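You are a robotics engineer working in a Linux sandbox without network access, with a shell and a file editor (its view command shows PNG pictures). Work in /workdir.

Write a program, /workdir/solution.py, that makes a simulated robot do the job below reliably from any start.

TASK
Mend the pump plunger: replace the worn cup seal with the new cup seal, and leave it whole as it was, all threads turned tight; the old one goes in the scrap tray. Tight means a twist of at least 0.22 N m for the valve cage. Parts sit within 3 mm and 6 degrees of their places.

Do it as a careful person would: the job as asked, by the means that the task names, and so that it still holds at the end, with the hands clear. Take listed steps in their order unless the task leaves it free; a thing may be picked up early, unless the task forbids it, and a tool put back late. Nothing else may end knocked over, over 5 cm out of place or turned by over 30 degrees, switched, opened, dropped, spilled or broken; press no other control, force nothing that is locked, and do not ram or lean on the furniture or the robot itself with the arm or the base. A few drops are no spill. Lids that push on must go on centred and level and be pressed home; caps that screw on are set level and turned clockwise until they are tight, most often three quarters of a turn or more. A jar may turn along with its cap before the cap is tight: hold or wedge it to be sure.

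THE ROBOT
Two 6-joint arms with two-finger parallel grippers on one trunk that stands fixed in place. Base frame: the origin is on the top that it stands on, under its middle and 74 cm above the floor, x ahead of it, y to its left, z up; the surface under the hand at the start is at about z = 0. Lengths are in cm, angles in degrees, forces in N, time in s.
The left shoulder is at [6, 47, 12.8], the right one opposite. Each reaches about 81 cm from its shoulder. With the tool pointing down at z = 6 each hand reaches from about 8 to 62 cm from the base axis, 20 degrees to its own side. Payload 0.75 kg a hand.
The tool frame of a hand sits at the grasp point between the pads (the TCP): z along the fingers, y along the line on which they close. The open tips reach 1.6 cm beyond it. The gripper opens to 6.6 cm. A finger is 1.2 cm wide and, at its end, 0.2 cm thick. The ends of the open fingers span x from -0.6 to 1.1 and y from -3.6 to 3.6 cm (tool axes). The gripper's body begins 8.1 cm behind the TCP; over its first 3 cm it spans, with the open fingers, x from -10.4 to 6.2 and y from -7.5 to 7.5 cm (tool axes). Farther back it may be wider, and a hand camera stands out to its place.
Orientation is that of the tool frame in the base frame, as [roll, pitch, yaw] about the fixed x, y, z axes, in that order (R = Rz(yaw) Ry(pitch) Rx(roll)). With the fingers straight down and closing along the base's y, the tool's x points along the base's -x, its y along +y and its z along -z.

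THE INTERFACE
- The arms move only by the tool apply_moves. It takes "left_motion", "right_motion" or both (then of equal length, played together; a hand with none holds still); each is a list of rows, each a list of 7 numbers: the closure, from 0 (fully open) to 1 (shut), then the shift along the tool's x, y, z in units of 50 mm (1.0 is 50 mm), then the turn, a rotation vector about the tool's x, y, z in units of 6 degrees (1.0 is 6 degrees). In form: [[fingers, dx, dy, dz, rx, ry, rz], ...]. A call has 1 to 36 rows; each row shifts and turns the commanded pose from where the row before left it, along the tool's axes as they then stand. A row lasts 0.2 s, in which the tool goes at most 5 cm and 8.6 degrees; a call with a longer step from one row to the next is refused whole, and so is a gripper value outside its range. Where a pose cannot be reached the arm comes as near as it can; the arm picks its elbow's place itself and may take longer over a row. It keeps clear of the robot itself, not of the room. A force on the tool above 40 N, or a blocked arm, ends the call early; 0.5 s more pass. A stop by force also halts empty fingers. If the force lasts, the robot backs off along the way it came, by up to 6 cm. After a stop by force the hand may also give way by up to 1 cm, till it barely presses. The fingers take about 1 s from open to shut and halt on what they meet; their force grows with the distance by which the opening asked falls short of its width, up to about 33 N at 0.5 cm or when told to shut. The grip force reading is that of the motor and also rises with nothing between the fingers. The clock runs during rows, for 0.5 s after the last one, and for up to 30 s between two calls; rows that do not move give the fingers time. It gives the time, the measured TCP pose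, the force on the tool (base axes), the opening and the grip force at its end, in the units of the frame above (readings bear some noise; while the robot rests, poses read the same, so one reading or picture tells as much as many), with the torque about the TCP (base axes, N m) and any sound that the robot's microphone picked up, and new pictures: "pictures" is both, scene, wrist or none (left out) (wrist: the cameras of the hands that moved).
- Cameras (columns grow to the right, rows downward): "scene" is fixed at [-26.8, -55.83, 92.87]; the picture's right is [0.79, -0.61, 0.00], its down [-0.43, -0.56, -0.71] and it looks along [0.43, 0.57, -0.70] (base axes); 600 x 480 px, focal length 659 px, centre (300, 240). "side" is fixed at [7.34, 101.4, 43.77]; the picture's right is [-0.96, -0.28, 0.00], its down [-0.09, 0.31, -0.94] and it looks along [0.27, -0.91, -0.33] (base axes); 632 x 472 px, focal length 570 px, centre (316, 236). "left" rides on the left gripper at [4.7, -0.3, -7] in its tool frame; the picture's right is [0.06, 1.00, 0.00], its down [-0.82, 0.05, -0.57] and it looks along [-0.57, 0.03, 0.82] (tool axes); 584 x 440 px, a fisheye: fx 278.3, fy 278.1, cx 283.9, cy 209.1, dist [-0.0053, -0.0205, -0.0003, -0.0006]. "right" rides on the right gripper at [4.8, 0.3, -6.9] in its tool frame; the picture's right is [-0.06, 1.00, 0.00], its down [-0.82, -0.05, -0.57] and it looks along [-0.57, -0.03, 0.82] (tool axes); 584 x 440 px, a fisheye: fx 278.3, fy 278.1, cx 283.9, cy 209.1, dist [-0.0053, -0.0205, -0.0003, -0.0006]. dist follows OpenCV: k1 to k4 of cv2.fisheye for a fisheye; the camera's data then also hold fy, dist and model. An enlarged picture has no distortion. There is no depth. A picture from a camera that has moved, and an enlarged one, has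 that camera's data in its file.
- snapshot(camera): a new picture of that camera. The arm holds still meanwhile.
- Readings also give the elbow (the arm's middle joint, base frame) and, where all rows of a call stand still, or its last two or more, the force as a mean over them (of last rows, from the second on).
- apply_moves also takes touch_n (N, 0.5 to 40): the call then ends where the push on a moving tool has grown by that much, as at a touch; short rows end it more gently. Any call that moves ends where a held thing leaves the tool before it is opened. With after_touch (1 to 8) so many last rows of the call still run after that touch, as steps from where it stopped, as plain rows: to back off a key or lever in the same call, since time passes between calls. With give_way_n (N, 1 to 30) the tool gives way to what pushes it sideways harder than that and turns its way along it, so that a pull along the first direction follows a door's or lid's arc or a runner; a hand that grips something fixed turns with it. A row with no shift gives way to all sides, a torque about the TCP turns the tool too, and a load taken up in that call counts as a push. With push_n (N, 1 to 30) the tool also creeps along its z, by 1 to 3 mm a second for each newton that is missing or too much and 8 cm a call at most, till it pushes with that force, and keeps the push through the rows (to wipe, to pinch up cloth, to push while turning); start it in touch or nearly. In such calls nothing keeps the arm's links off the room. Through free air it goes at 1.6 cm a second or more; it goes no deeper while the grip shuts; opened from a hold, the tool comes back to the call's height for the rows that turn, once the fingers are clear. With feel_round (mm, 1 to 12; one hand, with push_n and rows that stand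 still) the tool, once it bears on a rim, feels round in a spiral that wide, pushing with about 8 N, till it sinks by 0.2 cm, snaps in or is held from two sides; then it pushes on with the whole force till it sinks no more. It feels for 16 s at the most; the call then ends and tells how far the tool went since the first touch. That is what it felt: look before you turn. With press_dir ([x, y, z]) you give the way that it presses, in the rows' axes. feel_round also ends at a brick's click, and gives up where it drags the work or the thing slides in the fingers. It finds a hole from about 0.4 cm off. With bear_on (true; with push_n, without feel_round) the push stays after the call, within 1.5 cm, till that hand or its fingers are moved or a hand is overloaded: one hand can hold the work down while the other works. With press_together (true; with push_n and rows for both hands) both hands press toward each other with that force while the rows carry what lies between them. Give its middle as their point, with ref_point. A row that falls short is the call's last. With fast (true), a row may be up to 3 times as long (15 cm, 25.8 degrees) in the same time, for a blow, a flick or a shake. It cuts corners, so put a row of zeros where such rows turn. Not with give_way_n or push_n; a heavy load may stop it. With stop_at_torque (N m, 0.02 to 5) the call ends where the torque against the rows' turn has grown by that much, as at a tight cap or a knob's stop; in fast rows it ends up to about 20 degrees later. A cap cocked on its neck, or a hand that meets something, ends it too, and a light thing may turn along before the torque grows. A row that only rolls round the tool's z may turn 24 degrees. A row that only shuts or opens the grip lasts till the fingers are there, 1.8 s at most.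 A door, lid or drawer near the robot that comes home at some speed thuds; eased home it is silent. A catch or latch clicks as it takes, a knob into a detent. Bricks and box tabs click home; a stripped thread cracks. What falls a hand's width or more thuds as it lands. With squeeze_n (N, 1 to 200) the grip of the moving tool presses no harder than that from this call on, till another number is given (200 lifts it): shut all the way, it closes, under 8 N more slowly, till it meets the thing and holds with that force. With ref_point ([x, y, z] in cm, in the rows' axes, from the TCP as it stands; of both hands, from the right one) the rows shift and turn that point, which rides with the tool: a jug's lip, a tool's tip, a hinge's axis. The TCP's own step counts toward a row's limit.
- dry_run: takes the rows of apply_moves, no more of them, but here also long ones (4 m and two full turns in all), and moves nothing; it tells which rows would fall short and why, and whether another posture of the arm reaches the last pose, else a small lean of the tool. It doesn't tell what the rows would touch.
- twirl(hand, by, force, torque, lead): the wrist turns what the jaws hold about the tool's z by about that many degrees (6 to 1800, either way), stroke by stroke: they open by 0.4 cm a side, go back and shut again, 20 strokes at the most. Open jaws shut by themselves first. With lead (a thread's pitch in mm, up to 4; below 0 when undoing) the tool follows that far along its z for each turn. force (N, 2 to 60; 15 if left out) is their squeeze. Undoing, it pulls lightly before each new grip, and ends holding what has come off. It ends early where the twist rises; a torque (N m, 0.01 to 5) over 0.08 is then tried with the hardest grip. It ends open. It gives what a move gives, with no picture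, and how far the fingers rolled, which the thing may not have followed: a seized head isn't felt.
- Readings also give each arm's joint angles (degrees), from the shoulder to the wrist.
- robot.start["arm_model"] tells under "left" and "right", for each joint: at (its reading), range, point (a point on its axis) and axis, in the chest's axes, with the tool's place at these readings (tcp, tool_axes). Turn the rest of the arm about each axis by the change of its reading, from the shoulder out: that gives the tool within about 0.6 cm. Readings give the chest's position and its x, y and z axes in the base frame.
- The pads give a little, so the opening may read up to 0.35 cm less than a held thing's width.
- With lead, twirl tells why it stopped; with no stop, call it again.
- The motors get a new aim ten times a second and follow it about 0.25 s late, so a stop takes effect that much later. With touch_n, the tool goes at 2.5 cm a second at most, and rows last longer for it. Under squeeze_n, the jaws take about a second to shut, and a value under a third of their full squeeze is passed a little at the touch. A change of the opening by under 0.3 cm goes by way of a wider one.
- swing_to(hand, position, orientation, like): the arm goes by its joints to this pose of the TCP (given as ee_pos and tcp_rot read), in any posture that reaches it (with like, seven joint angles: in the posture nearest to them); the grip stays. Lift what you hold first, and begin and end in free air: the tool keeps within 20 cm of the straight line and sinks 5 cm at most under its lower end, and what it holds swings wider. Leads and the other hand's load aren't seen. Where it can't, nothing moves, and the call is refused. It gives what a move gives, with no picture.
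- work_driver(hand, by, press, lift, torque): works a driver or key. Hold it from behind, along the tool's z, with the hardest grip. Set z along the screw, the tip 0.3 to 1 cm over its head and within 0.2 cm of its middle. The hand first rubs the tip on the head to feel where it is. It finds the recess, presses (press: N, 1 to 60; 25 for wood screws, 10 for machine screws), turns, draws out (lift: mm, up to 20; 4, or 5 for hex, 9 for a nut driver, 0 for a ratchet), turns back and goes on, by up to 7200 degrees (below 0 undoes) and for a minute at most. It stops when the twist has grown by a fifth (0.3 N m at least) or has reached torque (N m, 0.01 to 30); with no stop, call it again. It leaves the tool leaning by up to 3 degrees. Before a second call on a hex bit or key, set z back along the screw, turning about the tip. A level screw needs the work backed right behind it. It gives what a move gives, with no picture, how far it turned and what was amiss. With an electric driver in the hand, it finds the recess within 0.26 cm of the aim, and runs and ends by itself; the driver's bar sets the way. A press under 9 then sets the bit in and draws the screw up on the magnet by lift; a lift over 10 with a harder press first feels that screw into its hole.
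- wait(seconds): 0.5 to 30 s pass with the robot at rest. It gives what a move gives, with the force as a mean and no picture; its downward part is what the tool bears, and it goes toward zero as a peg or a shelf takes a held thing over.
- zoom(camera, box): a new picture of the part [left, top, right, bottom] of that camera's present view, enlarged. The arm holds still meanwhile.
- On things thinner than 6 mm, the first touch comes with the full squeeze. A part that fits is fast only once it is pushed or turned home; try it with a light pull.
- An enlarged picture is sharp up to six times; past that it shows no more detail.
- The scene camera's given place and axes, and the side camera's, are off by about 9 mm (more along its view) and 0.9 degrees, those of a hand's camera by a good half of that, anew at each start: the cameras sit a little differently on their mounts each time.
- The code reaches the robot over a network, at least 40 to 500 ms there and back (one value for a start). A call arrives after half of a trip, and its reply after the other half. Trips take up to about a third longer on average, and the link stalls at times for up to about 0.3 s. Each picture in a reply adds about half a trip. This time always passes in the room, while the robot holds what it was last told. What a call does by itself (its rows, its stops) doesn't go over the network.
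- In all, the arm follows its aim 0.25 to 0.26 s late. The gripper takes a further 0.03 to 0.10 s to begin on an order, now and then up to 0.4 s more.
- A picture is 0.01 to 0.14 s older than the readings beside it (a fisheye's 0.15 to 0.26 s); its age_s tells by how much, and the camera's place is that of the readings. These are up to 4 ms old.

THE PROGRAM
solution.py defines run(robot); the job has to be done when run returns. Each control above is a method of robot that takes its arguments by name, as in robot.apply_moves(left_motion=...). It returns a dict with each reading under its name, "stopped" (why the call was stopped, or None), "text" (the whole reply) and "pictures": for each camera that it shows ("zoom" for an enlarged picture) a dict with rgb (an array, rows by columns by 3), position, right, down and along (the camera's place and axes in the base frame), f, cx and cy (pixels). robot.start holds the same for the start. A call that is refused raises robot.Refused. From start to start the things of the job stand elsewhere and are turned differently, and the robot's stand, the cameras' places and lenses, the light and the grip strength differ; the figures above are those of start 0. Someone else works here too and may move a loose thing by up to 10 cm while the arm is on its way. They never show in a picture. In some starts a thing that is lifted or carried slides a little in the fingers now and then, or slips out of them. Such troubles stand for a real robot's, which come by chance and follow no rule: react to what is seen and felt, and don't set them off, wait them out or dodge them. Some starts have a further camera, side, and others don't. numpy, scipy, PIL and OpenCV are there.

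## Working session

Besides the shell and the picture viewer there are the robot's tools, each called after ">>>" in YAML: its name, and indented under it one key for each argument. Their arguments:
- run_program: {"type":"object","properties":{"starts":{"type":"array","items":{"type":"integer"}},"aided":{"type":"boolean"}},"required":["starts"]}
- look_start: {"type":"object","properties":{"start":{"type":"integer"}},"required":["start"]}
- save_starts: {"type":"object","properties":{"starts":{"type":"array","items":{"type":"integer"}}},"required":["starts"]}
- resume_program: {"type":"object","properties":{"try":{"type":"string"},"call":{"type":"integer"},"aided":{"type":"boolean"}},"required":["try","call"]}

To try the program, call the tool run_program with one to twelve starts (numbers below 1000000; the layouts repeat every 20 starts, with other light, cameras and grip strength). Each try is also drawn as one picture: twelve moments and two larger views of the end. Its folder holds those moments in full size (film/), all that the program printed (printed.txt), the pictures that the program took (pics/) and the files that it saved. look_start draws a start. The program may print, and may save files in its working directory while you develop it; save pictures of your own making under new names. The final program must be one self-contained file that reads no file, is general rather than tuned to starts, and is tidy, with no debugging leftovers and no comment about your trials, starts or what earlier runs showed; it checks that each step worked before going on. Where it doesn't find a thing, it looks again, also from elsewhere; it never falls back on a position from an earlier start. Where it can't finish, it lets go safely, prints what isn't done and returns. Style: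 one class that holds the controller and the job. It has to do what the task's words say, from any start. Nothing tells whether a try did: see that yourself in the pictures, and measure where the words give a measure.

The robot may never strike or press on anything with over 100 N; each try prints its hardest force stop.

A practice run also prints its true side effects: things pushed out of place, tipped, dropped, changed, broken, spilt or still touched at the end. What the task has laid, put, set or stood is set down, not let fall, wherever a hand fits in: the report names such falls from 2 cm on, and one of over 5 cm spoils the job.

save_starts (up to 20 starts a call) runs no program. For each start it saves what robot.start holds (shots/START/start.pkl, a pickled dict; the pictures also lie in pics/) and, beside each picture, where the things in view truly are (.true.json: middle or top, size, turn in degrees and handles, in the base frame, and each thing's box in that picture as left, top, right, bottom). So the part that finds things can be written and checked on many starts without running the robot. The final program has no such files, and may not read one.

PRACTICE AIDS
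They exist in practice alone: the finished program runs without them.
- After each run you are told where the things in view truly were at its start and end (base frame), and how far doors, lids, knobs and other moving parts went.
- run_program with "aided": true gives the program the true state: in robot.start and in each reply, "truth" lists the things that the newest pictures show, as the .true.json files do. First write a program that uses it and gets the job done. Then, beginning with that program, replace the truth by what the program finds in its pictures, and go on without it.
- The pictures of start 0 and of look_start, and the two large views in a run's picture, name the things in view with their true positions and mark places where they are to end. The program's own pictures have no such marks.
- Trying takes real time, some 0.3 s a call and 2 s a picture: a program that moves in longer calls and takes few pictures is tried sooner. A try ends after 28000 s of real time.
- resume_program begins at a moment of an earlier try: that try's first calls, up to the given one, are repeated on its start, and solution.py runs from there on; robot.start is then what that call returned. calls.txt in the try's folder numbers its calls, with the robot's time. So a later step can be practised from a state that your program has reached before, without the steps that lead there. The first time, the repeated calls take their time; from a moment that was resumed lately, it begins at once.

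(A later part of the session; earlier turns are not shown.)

View /tmp/m0.png

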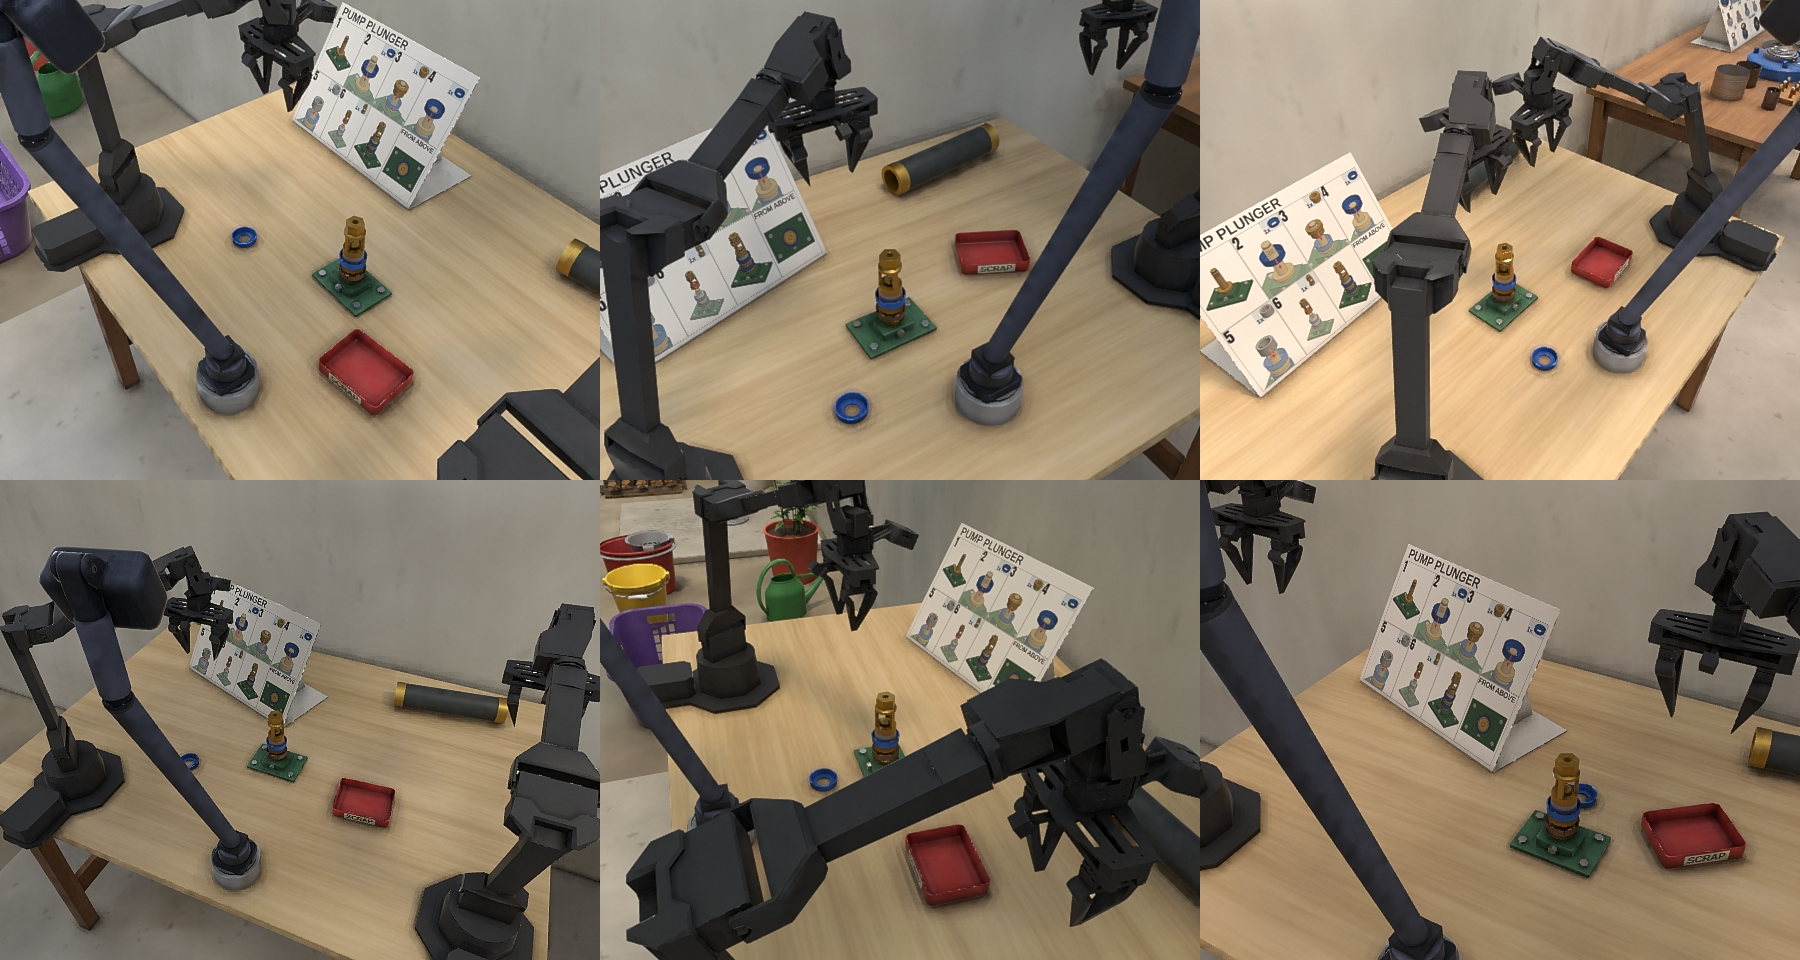

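View /tmp/m6.png

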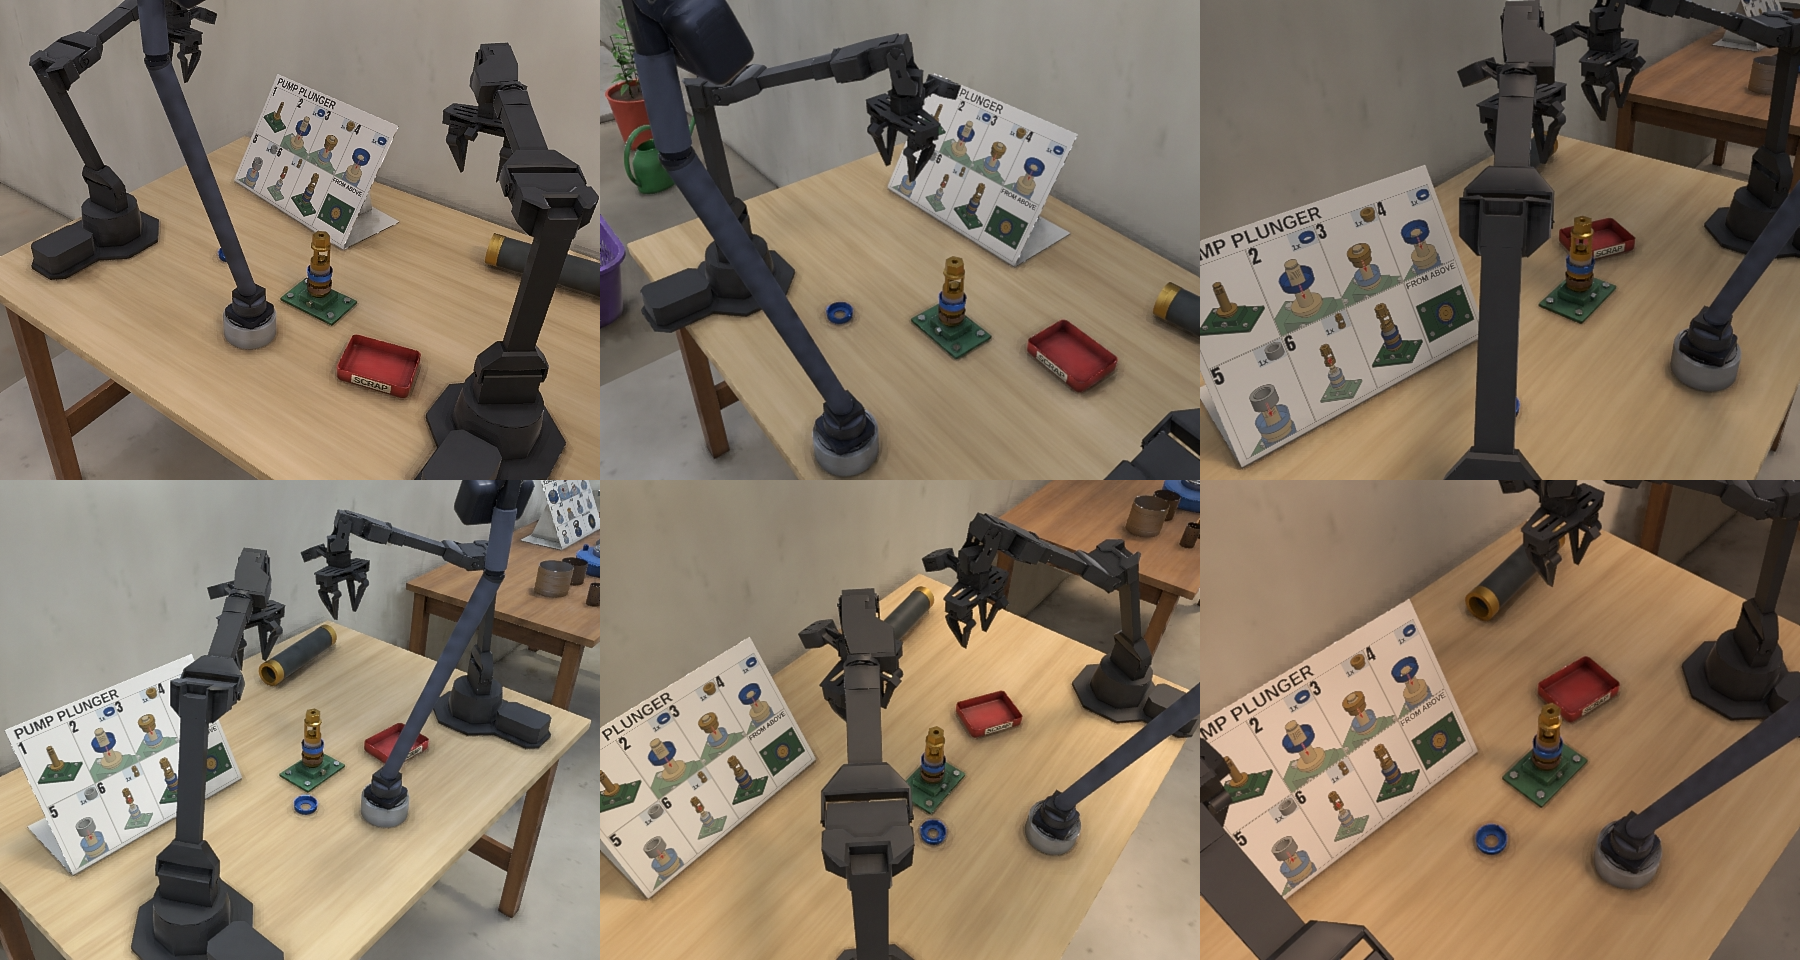

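View /tmp/m12.png

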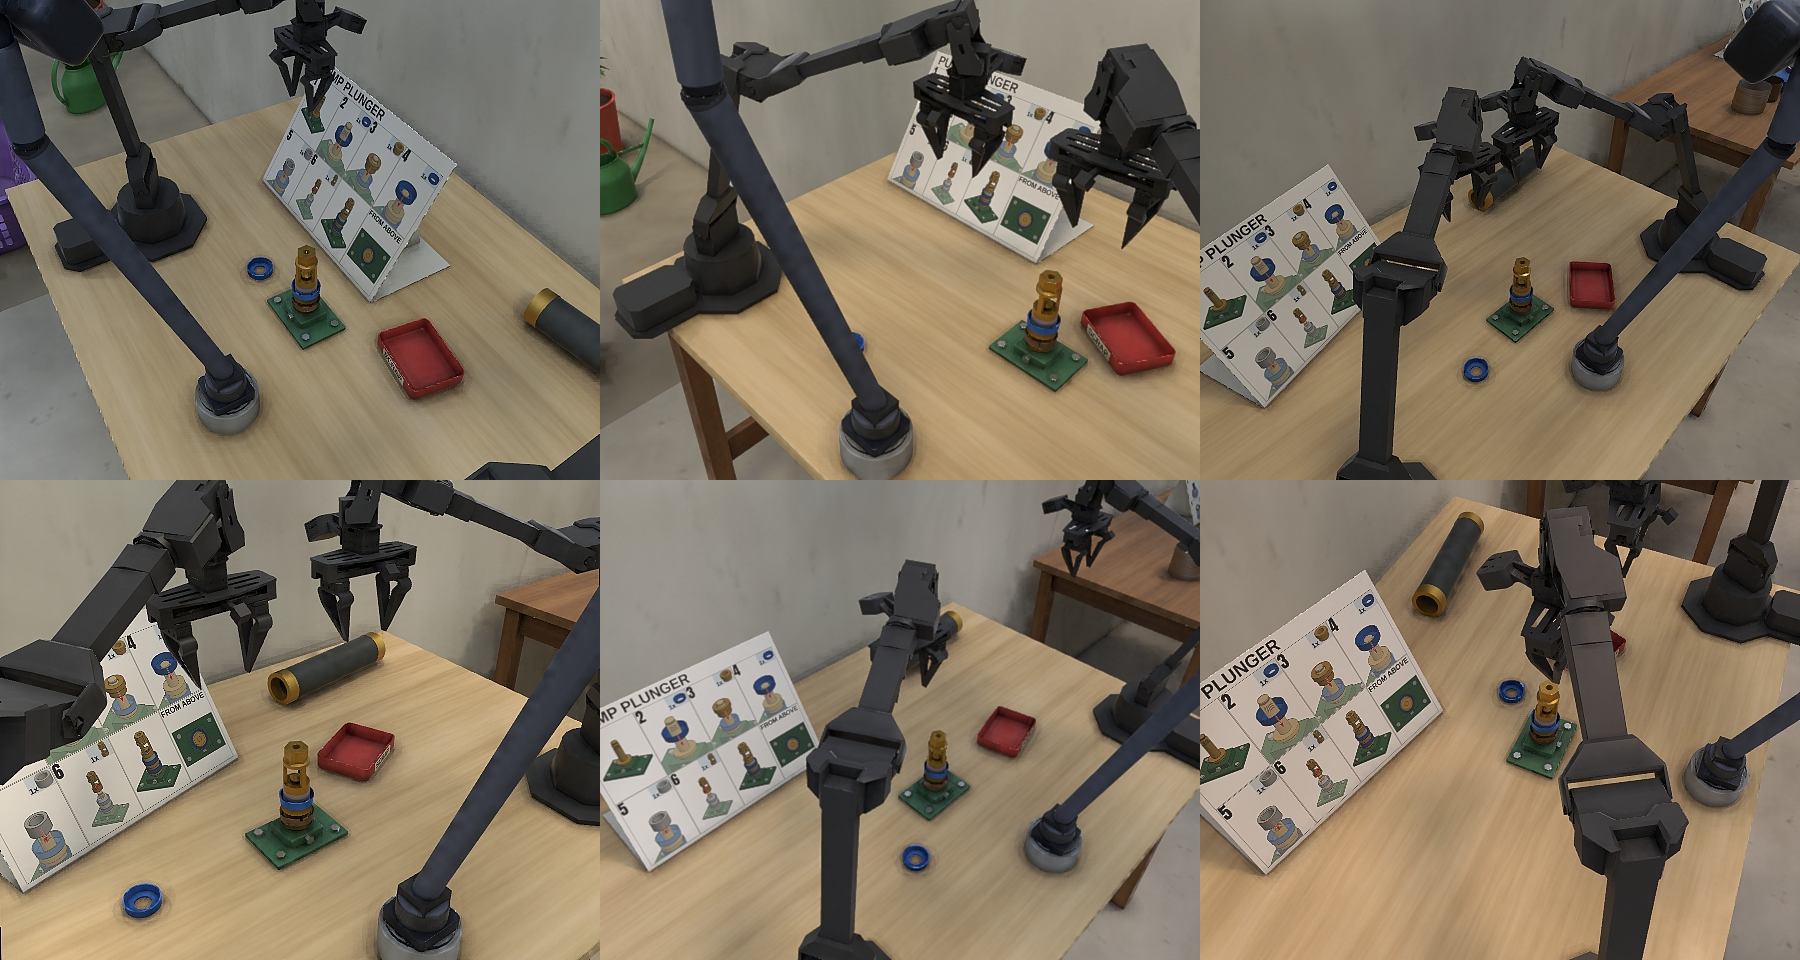

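```bash
cd /workdir; cat > solution.py <<'E'
import numpy as np
def run(robot):
    print(robot.start.get('truth'))
    print([m for m in dir(robot) if not m.startswith('_')])
    for cam,box in [('side',[0,130,220,420]),('side',[0,170,110,290]),('side',[70,150,180,260]),('side',[0,250,140,400]),('side',[296,190,400,300]),('side',[316,230,376,285]),('side',[340,318,396,366]),('scene',[310,210,400,310]),('scene',[220,215,270,260]),('scene',[290,0,490,210])]:
        r=robot.zoom(camera=cam,box=box)
        p=r['pictures']['zoom']
        print({k:(v if k!='rgb' else v.shape) for k,v in p.items()})
    print(r['text'], r.keys())
    r=robot.zoom(camera='left',box=[280,0,380,70])
    p=r['pictures']['zoom']
    print({k:(v if k!='rgb' else v.shape) for k,v in p.items()})
    r=robot.zoom(camera='left',box=[90,40,220,150])
    p=r['pictures']['zoom']
    print({k:(v if k!='rgb' else v.shape) for k,v in p.items()})
    print(r['text'], r.keys())
E
```

```text
(no output)
```

>>> run_program:
  starts: [0]
  aided: true

```text
start 0: the program ran to its end; ended at 6 s after 12 calls; force stops 0; side effects: none; picture: runs/002_start0/film.png
truly, at the start (base frame, cm): cup seal middle [21.4, 27.6, 0.7], turned 76.0 degrees; seal spacer middle [30.5, 5.0, 5.5], turned -90.0 degrees; cup seal middle [30.5, 5.0, 7.5], turned -90.0 degrees; pressure ring middle [30.5, 5.0, 8.2], turned -90.0 degrees; valve cage middle [30.5, 5.0, 12.7], turned -90.0 degrees; worn cup seal middle [30.5, 5.0, 4.5], turned -90.0 degrees; scrap top [19.2, -11.8, 0.4], turned -83.0 degrees
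truly, at the end (base frame, cm): cup seal middle [21.4, 27.6, 0.7], turned 76.0 degrees; seal spacer middle [30.5, 5.0, 5.5], turned -90.0 degrees; cup seal middle [30.5, 5.0, 7.5], turned -90.0 degrees; pressure ring middle [30.5, 5.0, 8.2], turned -90.0 degrees; valve cage middle [30.5, 5.0, 12.7], turned -90.0 degrees; worn cup seal middle [30.5, 5.0, 4.5], turned -90.0 degrees; scrap top [19.2, -11.8, 0.4], turned -83.0 degrees
down': array([-0.0928,  0.3136, -0.945 ]), 'along': array([ 0.2682, -0.9061, -0.3271]), 'f': 1793.2, 'cx': 994.3, 'cy': -44.1, 'age_s': 0.114, 'rgb': (472, 632, 3)}
{'position': array([  7.34, 101.4 ,  43.77]), 'right': array([-0.9589, -0.2838,  0.    ]), 'down': array([-0.0928,  0.3136, -0.945 ]), 'along': array([ 0.2682, -0.9061, -0.3271]), 'f': 2445.3, 'cx': 178.7, 'cy': 197.4, 'age_s': 0.083, 'rgb': (472, 632, 3)}
{'position': array([  7.34, 101.4 ,  43.77]), 'right': array([-0.9589, -0.2838,  0.    ]), 'down': array([-0.0928,  0.3136, -0.945 ]), 'along': array([ 0.2682, -0.9061, -0.3271]), 'f': 4890.5, 'cx': 58.5, 'cy': 51.5, 'age_s': 0.118, 'rgb': (472, 632, 3)}
{'position': array([  7.34, 101.4 ,  43.77]), 'right': array([-0.9589, -0.2838,  0.    ]), 'down': array([-0.0928,  0.3136, -0.945 ]), 'along': array([ 0.2682, -0.9061, -0.3271]), 'f': 5603.7, 'cx': -195.3, 'cy': -806.3, 'age_s': 0.114, 'rgb': (472, 632, 3)}
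{'position': array([-26.8 , -55.83,  92.87]), 'right': array([ 0.793 , -0.6093,  0.    ]), 'down': array([-0.4274, -0.5563, -0.7126]), 'along': array([ 0.4342,  0.5651, -0.7015]), 'f': 3165.1, 'cx': 36.0, 'cy': 144.0, 'age_s': 0.095, 'rgb': (480, 600, 3)}
{'position': array([-26.8 , -55.83,  92.87]), 'right': array([ 0.793 , -0.6093,  0.    ]), 'down': array([-0.4274, -0.5563, -0.7126]), 'along': array([ 0.4342,  0.5651, -0.7015]), 'f': 7033.5, 'cx': 886.7, 'cy': 266.7, 'age_s': 0.081, 'rgb': (480, 600, 3)}
{'position': array([-26.8 , -55.83,  92.87]), 'right': array([ 0.793 , -0.6093,  0.    ]), 'down': array([-0.4274, -0.5563, -0.7126]), 'along': array([ 0.4342,  0.5651, -0.7015]), 'f': 1507.2, 'cx': 94.3, 'cy': 548.6, 'age_s': 0.087, 'rgb': (480, 600, 3)}
2.29 times; it has an f, cx and cy of its own dict_keys(['stopped', 'text', '2.29 times; it has an f, cx and cy of its own', 'truth', 'pictures'])
{'position': array([22.68, 22.23, 41.63]), 'right': array([-0.0559,  0.9984,  0.0078]), 'down': array([0.8199, 0.0414, 0.5709]), 'along': array([ 0.5697,  0.0382, -0.8209]), 'f': 1210.4, 'cx': 21.5, 'cy': 1236.2, 'age_s': 0.196, 'rgb': (584, 584, 3)}
{'position': array([22.68, 22.23, 41.63]), 'right': array([-0.0558,  0.9984,  0.0078]), 'down': array([0.8199, 0.0413, 0.5709]), 'along': array([ 0.5697,  0.0382, -0.8209]), 'f': 725.3, 'cx': 756.2, 'cy': 701.5, 'age_s': 0.201, 'rgb': (584, 584, 3)}
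2.61 times; it has an f, cx and cy of its own dict_keys(['stopped', 'text', '2.61 times; it has an f, cx and cy of its own', 'truth', 'pictures'])
```

```bash
cd /workdir; ls -R runs | head -80; head -c 2500 runs/002_start0/printed.txt; cat runs/002_start0/calls.txt; mkdir -p tools; cat > tools/mont.py <<'E'
import sys, numpy as np
from PIL import Image, ImageDraw
def mont(files,out,cols=3,w=600,h=470):
    rows=(len(files)+cols-1)//cols
    M=Image.new('RGB',(cols*w,rows*h))
    for i,f in enumerate(files):
        im=Image.open(f).convert('RGB') if isinstance(f,str) else Image.fromarray(f)
        s=min(w/im.width,h/im.height)
        im=im.resize((int(im.width*s),int(im.height*s)),Image.LANCZOS)
        if isinstance(f,str): ImageDraw.Draw(im).text((3,3),f.split('/')[-1],fill=(255,255,0))
        M.paste(im,((i%cols)*w,(i//cols)*h))
    M.save(out)
if __name__=='__main__':
    out=sys.argv[1]; cols=int(sys.argv[2]); w=int(sys.argv[3]); h=int(sys.argv[4])
    mont(sys.argv[5:],out,cols,w,h)
E
```

```text
runs:
002_start0

runs/002_start0:
calls.txt
film
film.png
pics
printed.txt
solution.py

runs/002_start0/film:
00_0s.png
01_0s.png
02_0s.png
03_5s.png
04_5s.png
05_5s.png
06_5s.png
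07_5s.png
08_5s.png
09_6s.png
10_6s.png
11_6s.png

runs/002_start0/pics:
000_left.json
000_left.png
000_right.json
000_right.png
000_scene.json
000_scene.png
000_side.json
000_side.png
001_zoom.json
001_zoom.png
002_zoom.json
002_zoom.png
003_zoom.json
003_zoom.png
004_zoom.json
004_zoom.png
005_zoom.json
005_zoom.png
006_zoom.json
006_zoom.png
007_zoom.json
007_zoom.png
008_zoom.json
008_zoom.png
009_zoom.json
009_zoom.png
010_zoom.json
010_zoom.png
012_zoom.json
012_zoom.png
013_zoom.json
013_zoom.png
[{'name': 'cup seal', 'centre': [21.4, 27.6, 0.7], 'size': [5.2, 5.1, 1.4], 'yaw': 76.0, 'tilt': 0, 'foot_top_z': [0.0, 1.4]}, {'name': 'seal spacer', 'centre': [30.5, 5.0, 5.5], 'size': [4.8, 4.6, 2.6], 'yaw': -90.0, 'tilt': 0, 'foot_top_z': [4.2, 6.8]}, {'name': 'cup seal', 'centre': [30.5, 5.0, 7.5], 'size': [5.2, 5.1, 1.4], 'yaw': -90.0, 'tilt': 0, 'foot_top_z': [6.8, 8.2]}, {'name': 'pressure ring', 'centre': [30.5, 5.0, 8.2], 'size': [3.9, 3.8, 2.0], 'yaw': -90.0, 'tilt': 0, 'foot_top_z': [7.2, 9.2]}, {'name': 'valve cage', 'centre': [30.5, 5.0, 12.7], 'size': [3.9, 3.8, 7.1], 'yaw': -90.0, 'tilt': 0, 'foot_top_z': [9.2, 16.3]}, {'name': 'worn cup seal', 'centre': [30.5, 5.0, 4.5], 'size': [5.2, 5.1, 1.4], 'yaw': -90.0, 'tilt': 0, 'foot_top_z': [3.8, 5.2]}, {'name': 'scrap', 'top': [19.2, -11.8, 0.4], 'size': [12.4, 9.4], 'yaw': -83.0}]
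['Refused', 'start']
{'position': array([  7.34, 101.4 ,  43.77]), 'right': array([-0.9589, -0.2838,  0.    ]), 'down': array([-0.0928,  0.3136, -0.945 ]), 'along': array([ 0.2682, -0.9061, -0.3271]), 'f': 927.5, 'cx': 514.3, 'cy': 172.5, 'age_s': 0.08, 'rgb': (472, 632, 3)}
{'position': array([  7.34, 101.4 ,  43.77]), 'right': array([-0.9589, -0.2838,  0.    ]), 'down': array([-0.0928,  0.3136, -0.945 ]), 'along': array([ 0.2682, -0.9061, -0.3271]), 'f': 2241.5, 'cx': 1242.9, 'cy': 259.6, 'age_s': 0.066, 'rgb': (472, 632, 3)}
{'position': array([  7.34, 101.4 ,  43.77]), 'right': array([-0.9589, -0.2838,  0.    ]), 'down': array([-0.0928,  0.3136, -0.945 ]), 'along': array([ 0.2682, -0.9061, -0.3271]), 'f': 2445.3, 'cx': 1135.6, 'cy': 369.0, 'age_s': 0.118, 'rgb': (472, 632, 3)}
{'position': array([  7.34, 101.4 ,  43.77]), 'right': array([-0.9589, -0.2838,  0.    ]), 'down': array([-0.0928,  0.3136, -0.945 ]), 'along': array([ 0.2682, -0.9061, -0.3271]), 'f': 1793.2, 'cx': 994.3, 'cy': -44.1, 'age_s': 0.114, 'rgb': (472, 632, 3)}
{'position': array([  7.34, 101.4 ,  43.77]), 'right': array([-0.9589, -0.2838,  0.    ]), 'down': array([-0.0928,  0.3136, -0.945 ]), 'along': array([ 0.2682, -0.9061, -0.3271]), 'f': 2445.3, 'cx': 178.7, 'cy': 197.4, 'age_s': 0.083, 'rgb': (472, 632, 3)}
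{'position': array([  7.34, 101.4 ,  43.77]), 'right': array([-0.9589, -0.2838,  0.    ]), 'down': array([-0.0928,  0.3136, -0.945 ]), 'along': array([ 0.2682, -0.9061, -0.3271]), 'f': 4890.5, 'cx': 58.5, 'cy': 51.5, 'age_s': 0.118, 'rgb': (472, 632, 3)}
{'position': array([  7.34, 101.4 ,  43.77]), 'right': array([-0.9589, -0.2838,  0. 1 0.2 s zoom
2 0.7 s zoom
3 1.3 s zoom
4 1.8 s zoom
5 2.4 s zoom
6 2.9 s zoom
7 3.5 s zoom
8 4.0 s zoom
9 4.5 s zoom
10 5.0 s zoom
11 5.6 s zoom
12 6.2 s zoom
```

```bash
cd /workdir; P=runs/002_start0/pics; python3 tools/mont.py /tmp/m.png 3 632 480 $P/00{1,2,3,4,5,6}_zoom.png;  python3 tools/mont.py /tmp/m2.png 3 632 480 $P/00{7,8,9}_zoom.png $P/01{0,2,3}_zoom.png
```

```text
(no output)
```

View /tmp/m.png

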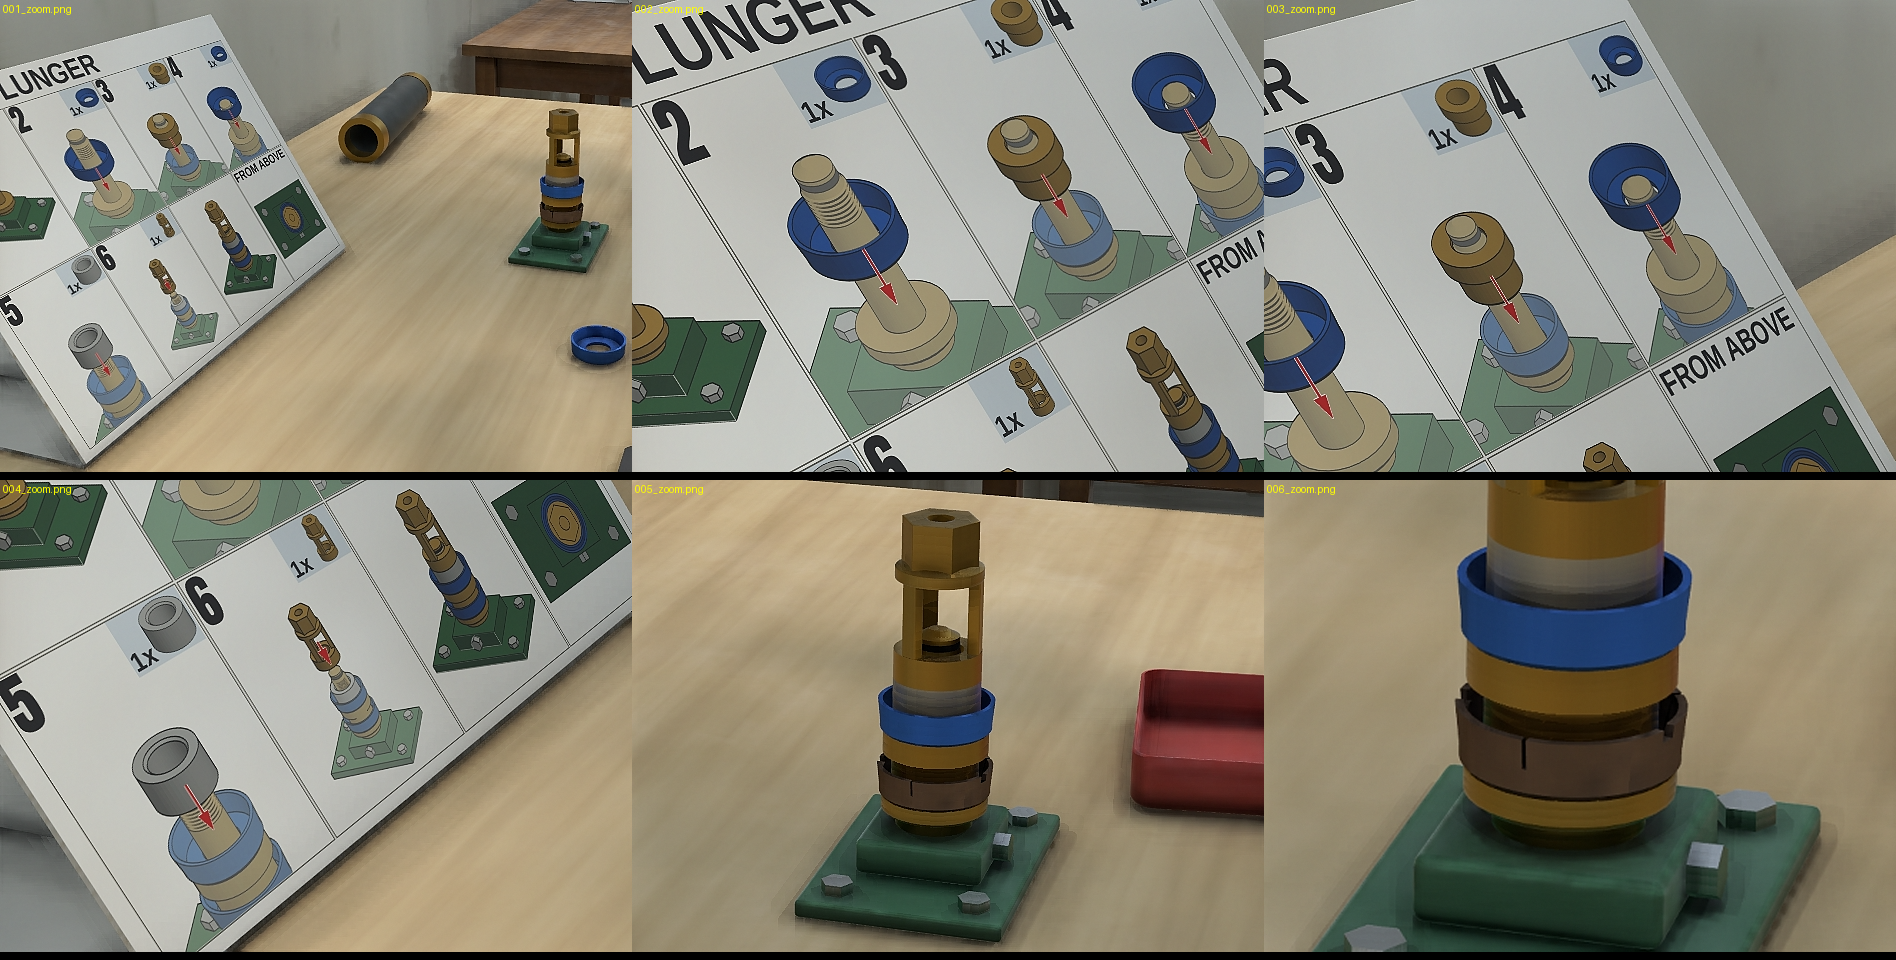

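View /tmp/m2.png

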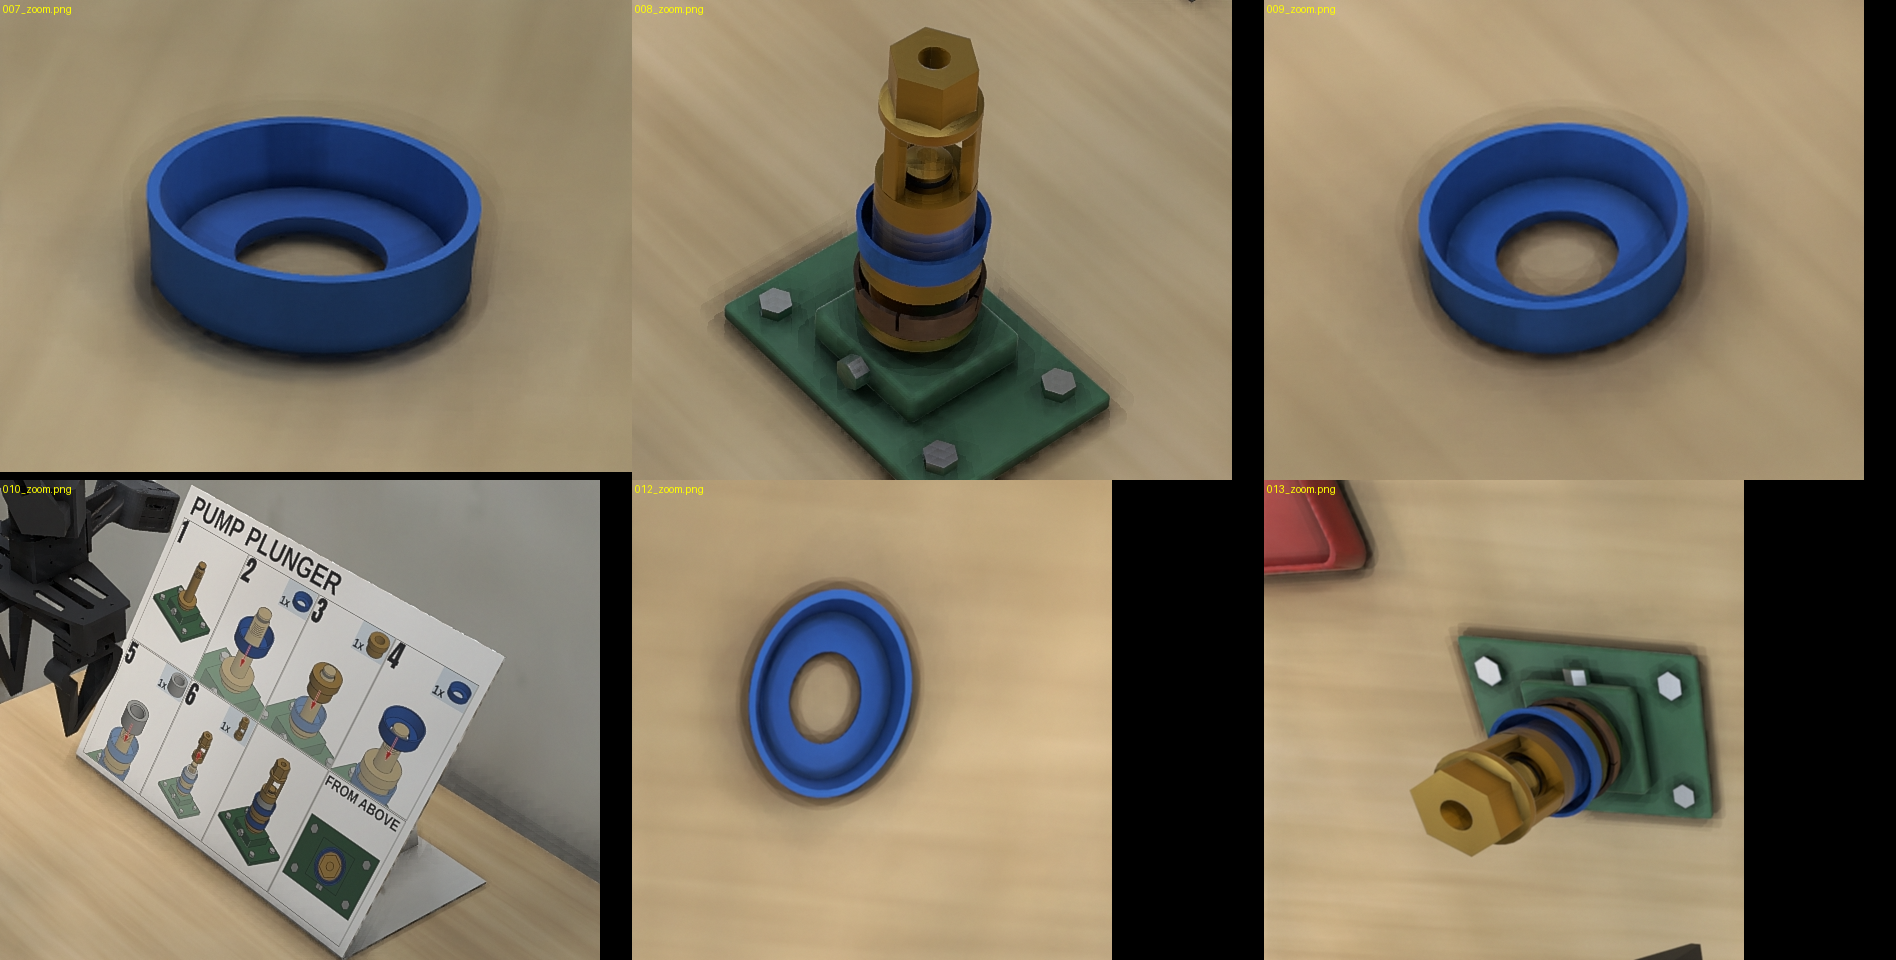

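```bash
cd /workdir; cat > tools/base0.py <<'E'
import numpy as np, pickle, time
from scipy.spatial.transform import Rotation as Ro
class B:
    def __init__(s,robot):
        s.r=robot; s.last=robot.start; s.log=[]
        s.cmd={h:s.pose(h) for h in ('left','right')}
        s.log.append(dict(tag='start',cmd=dict(s.cmd),r=robot.start))
    def pose(s,h):
        return np.array(s.last[h+'_ee_pos'],float),Ro.from_euler('xyz',s.last[h+'_tcp_rot'],degrees=True).as_matrix()
    def down(s,yaw):
        return Ro.from_euler('xyz',[180,0,yaw],degrees=True).as_matrix()
    def call(s,h,rows,tag='',**k):
        t=time.time()
        r=s.r.apply_moves(**{h+'_motion':rows},**k); s.last=r
        s.log.append(dict(tag=tag,h=h,cmd=dict(s.cmd),r=r,rows=rows))
        s.show(h,tag+' %.1fs'%(time.time()-t))
        return r
    def show(s,h,tag):
        r=s.last
        p,R=s.pose(h); pc,Rc=s.cmd[h]
        print(tag,'t',r['time'],'p',p,'err',np.round(p-pc,2),np.round(Ro.from_matrix(R@Rc.T).as_rotvec(degrees=True),2),'F',r[h+'_wrist_force'],'M',r[h+'_moment'],'op',r[h+'_opening'],r[h+'_grip_force'],'q',r[h+'_joint angles'],r['stopped'])
    def go(s,h,p,R,g=0,step=2.5,astep=6,tag='',hold=0,**k):
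        p0,R0=s.cmd[h]; p=np.array(p,float)
        rv=Ro.from_matrix(R0.T@R).as_rotvec(degrees=True)
        n=int(max(1,np.ceil(np.linalg.norm(p-p0)/step),np.ceil(np.linalg.norm(rv)/astep)))
        rows=[];Rk=R0
        for i in range(n):
            rows.append([float(g),*map(float,Rk.T@(p-p0)/n/5),*map(float,rv/n/6)]); Rk=Rk@Ro.from_rotvec(rv/n,degrees=True).as_matrix()
        rows+=[[float(g),0,0,0,0,0,0]]*hold
        s.cmd[h]=(p,R)
        while len(rows)>36:
            s.call(h,rows[:36],tag+'(part)'); rows=rows[36:]
        return s.call(h,rows,tag,**k)
    def pic(s,cam,box=None,tag=''):
        t=time.time()
        r=s.r.snapshot(camera=cam) if box is None else s.r.zoom(camera=cam,box=box)
        s.log.append(dict(tag=tag,cam=cam,box=box,r=r,read={k:v for k,v in s.last.items() if k!='pictures'}))
        print('  pic',cam,box,tag,'%.1fs'%(time.time()-t))
        return r
    def save(s):
        pickle.dump(s.log,open('log.pkl','wb'))
E
cat tools/base0.py > solution.py; cat >> solution.py <<'E'
def run(robot):
    b=B(robot); h='left'
    try:
        for i in range(3): b.call(h,[[0]*7]*2,'still')
        print(b.last['text'])
        P=np.array([30.5,5,22.])
        b.go(h,[27,10,30],b.down(180),tag='a')
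        b.go(h,P,b.down(180),tag='over')
        for i in range(2): b.call(h,[[0]*7]*2,'still')
        b.pic(h); b.pic(h,[174,100,394,320])
        for d in ([.1,0,0],)*8+([-.1,0,0],)*12+([0,0,.2],)*8+([0,0,-.2],)*8:
            P=P+d; b.go(h,P,b.down(180),tag=str(d))
        P=np.array([30.5,5,22.])
        for yaw in (180,120,60,0,60,120,180,240,180):
            b.go(h,P,b.down(yaw),tag='yaw%d'%yaw,hold=2); b.pic(h,[174,100,394,320],tag='yaw%d'%yaw)
        for d in ([-4,0,0],[0,0,0],[0,4,0],[0,0,0],[4,0,0],[0,0,0],[0,-3,0],[0,0,0],[0,0,4],[0,0,0]):
            b.go(h,P+d,b.down(180),tag=str(d),hold=2); b.pic(h,[174,100,394,320],tag=str(d))
        for g in (.25,.5,1):
            b.go(h,P,b.down(180),g=g,tag='g%.2f'%g,hold=4); b.pic(h); b.pic(h,[174,100,394,320],tag='g%.2f'%g)
        b.pic('side',[280,60,420,200]); b.pic('scene',[290,80,440,230])
    finally:
        b.save()
E
```

```text
(no output)
```

>>> run_program:
  starts: [0]
  aided: true

```text
start 0: the program ran to its end; ended at 117 s after 94 calls; force stops 0; side effects: none; picture: runs/003_start0/film.png
truly, at the start (base frame, cm): cup seal middle [21.4, 27.6, 0.7], turned 76.0 degrees; seal spacer middle [30.5, 5.0, 5.5], turned -90.0 degrees; cup seal middle [30.5, 5.0, 7.5], turned -90.0 degrees; pressure ring middle [30.5, 5.0, 8.2], turned -90.0 degrees; valve cage middle [30.5, 5.0, 12.7], turned -90.0 degrees; worn cup seal middle [30.5, 5.0, 4.5], turned -90.0 degrees; scrap top [19.2, -11.8, 0.4], turned -83.0 degrees
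truly, at the end (base frame, cm): cup seal middle [21.4, 27.6, 0.7], turned 76.0 degrees; seal spacer middle [30.5, 5.0, 5.5], turned -90.0 degrees; cup seal middle [30.5, 5.0, 7.5], turned -90.0 degrees; pressure ring middle [30.5, 5.0, 8.2], turned -90.0 degrees; valve cage middle [30.5, 5.0, 12.7], turned -90.0 degrees; worn cup seal middle [30.5, 5.0, 4.5], turned -90.0 degrees; scrap top [19.2, -11.8, 0.4], turned -83.0 degrees; scrap tray middle [19.2, -11.8, 1.4], turned -83.0 degrees
0, 0, 0] 1.6s t 91.6 p [30.52  5.16 22.03] err [0.02 0.16 0.03] [ 0.1 -0.3  0. ] F [-11.2, 20.6, -10.4] M [-0.31, -0.14, -0.05] op 6.62 0.2 q [59.8, 26.9, 0.0, 53.2, -0.3, 99.8, 59.6] None
  pic left [174, 100, 394, 320] [0, 0, 0] 1.7s
[4, 0, 0] 1.4s t 93.8 p [34.34  5.11 21.97] err [-0.16  0.11 -0.03] [ 0.1 -0.3  0. ] F [-15.7, 21.5, -11.4] M [-0.23, -0.24, 0.04] op 6.62 0.0 q [56.0, 33.4, 0.0, 42.4, -0.3, 104.2, 55.9] None
  pic left [174, 100, 394, 320] [4, 0, 0] 1.4s
[0, 0, 0] 1.4s t 96.2 p [30.77  4.9  20.41] err [ 0.27 -0.1  -1.59] [ 1.8   0.6  -0.01] F [14.7, -23.3, 8.2] M [0.26, 0.23, -0.05] op 6.62 0.1 q [59.6, 29.1, 0.0, 52.8, -0.3, 100.0, 59.5] None
  pic left [174, 100, 394, 320] [0, 0, 0] 1.4s
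[0, -3, 0] 1.4s t 98.4 p [30.58  2.33 22.09] err [0.08 0.33 0.09] [ 0.2 -0.2  0. ] F [-13.1, 24.6, -12.2] M [-0.27, -0.22, -0.01] op 6.62 0.0 q [61.3, 35.2, 0.0, 38.9, -0.2, 106.0, 61.2] None
  pic left [174, 100, 394, 320] [0, -3, 0] 1.5s
[0, 0, 0] 1.1s t 100.7 p [30.63  4.77 20.45] err [ 0.13 -0.23 -1.55] [1.8  0.8  0.09] F [12.6, -24.5, 8.6] M [0.3, 0.11, 0.03] op 6.62 0.1 q [59.8, 29.3, 0.0, 52.3, -0.2, 100.4, 59.9] None
  pic left [174, 100, 394, 320] [0, 0, 0] 1.5s
[0, 0, 4] 1.9s t 102.9 p [30.52  4.97 26.15] err [ 0.02 -0.03  0.15] [ 0.1 -0.2  0.1] F [-13.3, 22.4, -13.6] M [-0.26, -0.23, 0.05] op 6.62 0.2 q [59.8, 31.3, 0.0, 37.7, -0.2, 111.1, 59.8] None
  pic left [174, 100, 394, 320] [0, 0, 4] 1.9s
[0, 0, 0] 1.2s t 105.1 p [30.68  4.7  20.54] err [ 0.18 -0.3  -1.46] [1.8  0.8  0.09] F [13.6, -23.7, 8.8] M [0.32, 0.12, 0.0] op 6.62 0.1 q [59.8, 29.6, 0.0, 51.6, -0.2, 100.7, 59.8] None
  pic left [174, 100, 394, 320] [0, 0, 0] 1.3s
g0.25 1.6s t 107.7 p [30.65  4.71 20.58] err [ 0.15 -0.29 -1.42] [1.8  0.8  0.09] F [10.0, -15.5, 4.2] M [0.02, 0.06, -0.04] op 4.99 0.1 q [59.8, 29.5, 0.0, 51.7, -0.2, 100.7, 59.8] None
  pic left None  1.4s
  pic left [174, 100, 394, 320] g0.25 1.2s
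g0.50 1.9s t 110.8 p [30.62  4.74 20.62] err [ 0.12 -0.26 -1.38] [1.7  0.8  0.09] F [8.7, -15.6, 3.7] M [0.07, 0.05, -0.03] op 3.31 0.2 q [59.9, 29.4, 0.0, 51.8, -0.2, 100.7, 59.8] None
  pic left None  1.5s
  pic left [174, 100, 394, 320] g0.50 1.2s
g1.00 1.6s t 114.5 p [30.58  4.76 20.64] err [ 0.08 -0.24 -1.36] [ 1.7   0.7  -0.01] F [12.2, -20.0, 7.3] M [0.28, 0.13, 0.0] op 0.0 25.8 q [59.9, 29.3, 0.0, 52.0, -0.2, 100.6, 59.8] None
  pic left None  1.7s
  pic left [174, 100, 394, 320] g1.00 1.3s
  pic side [280, 60, 420, 200]  1.6s
  pic scene [290, 80, 440, 230]  1.1s
```

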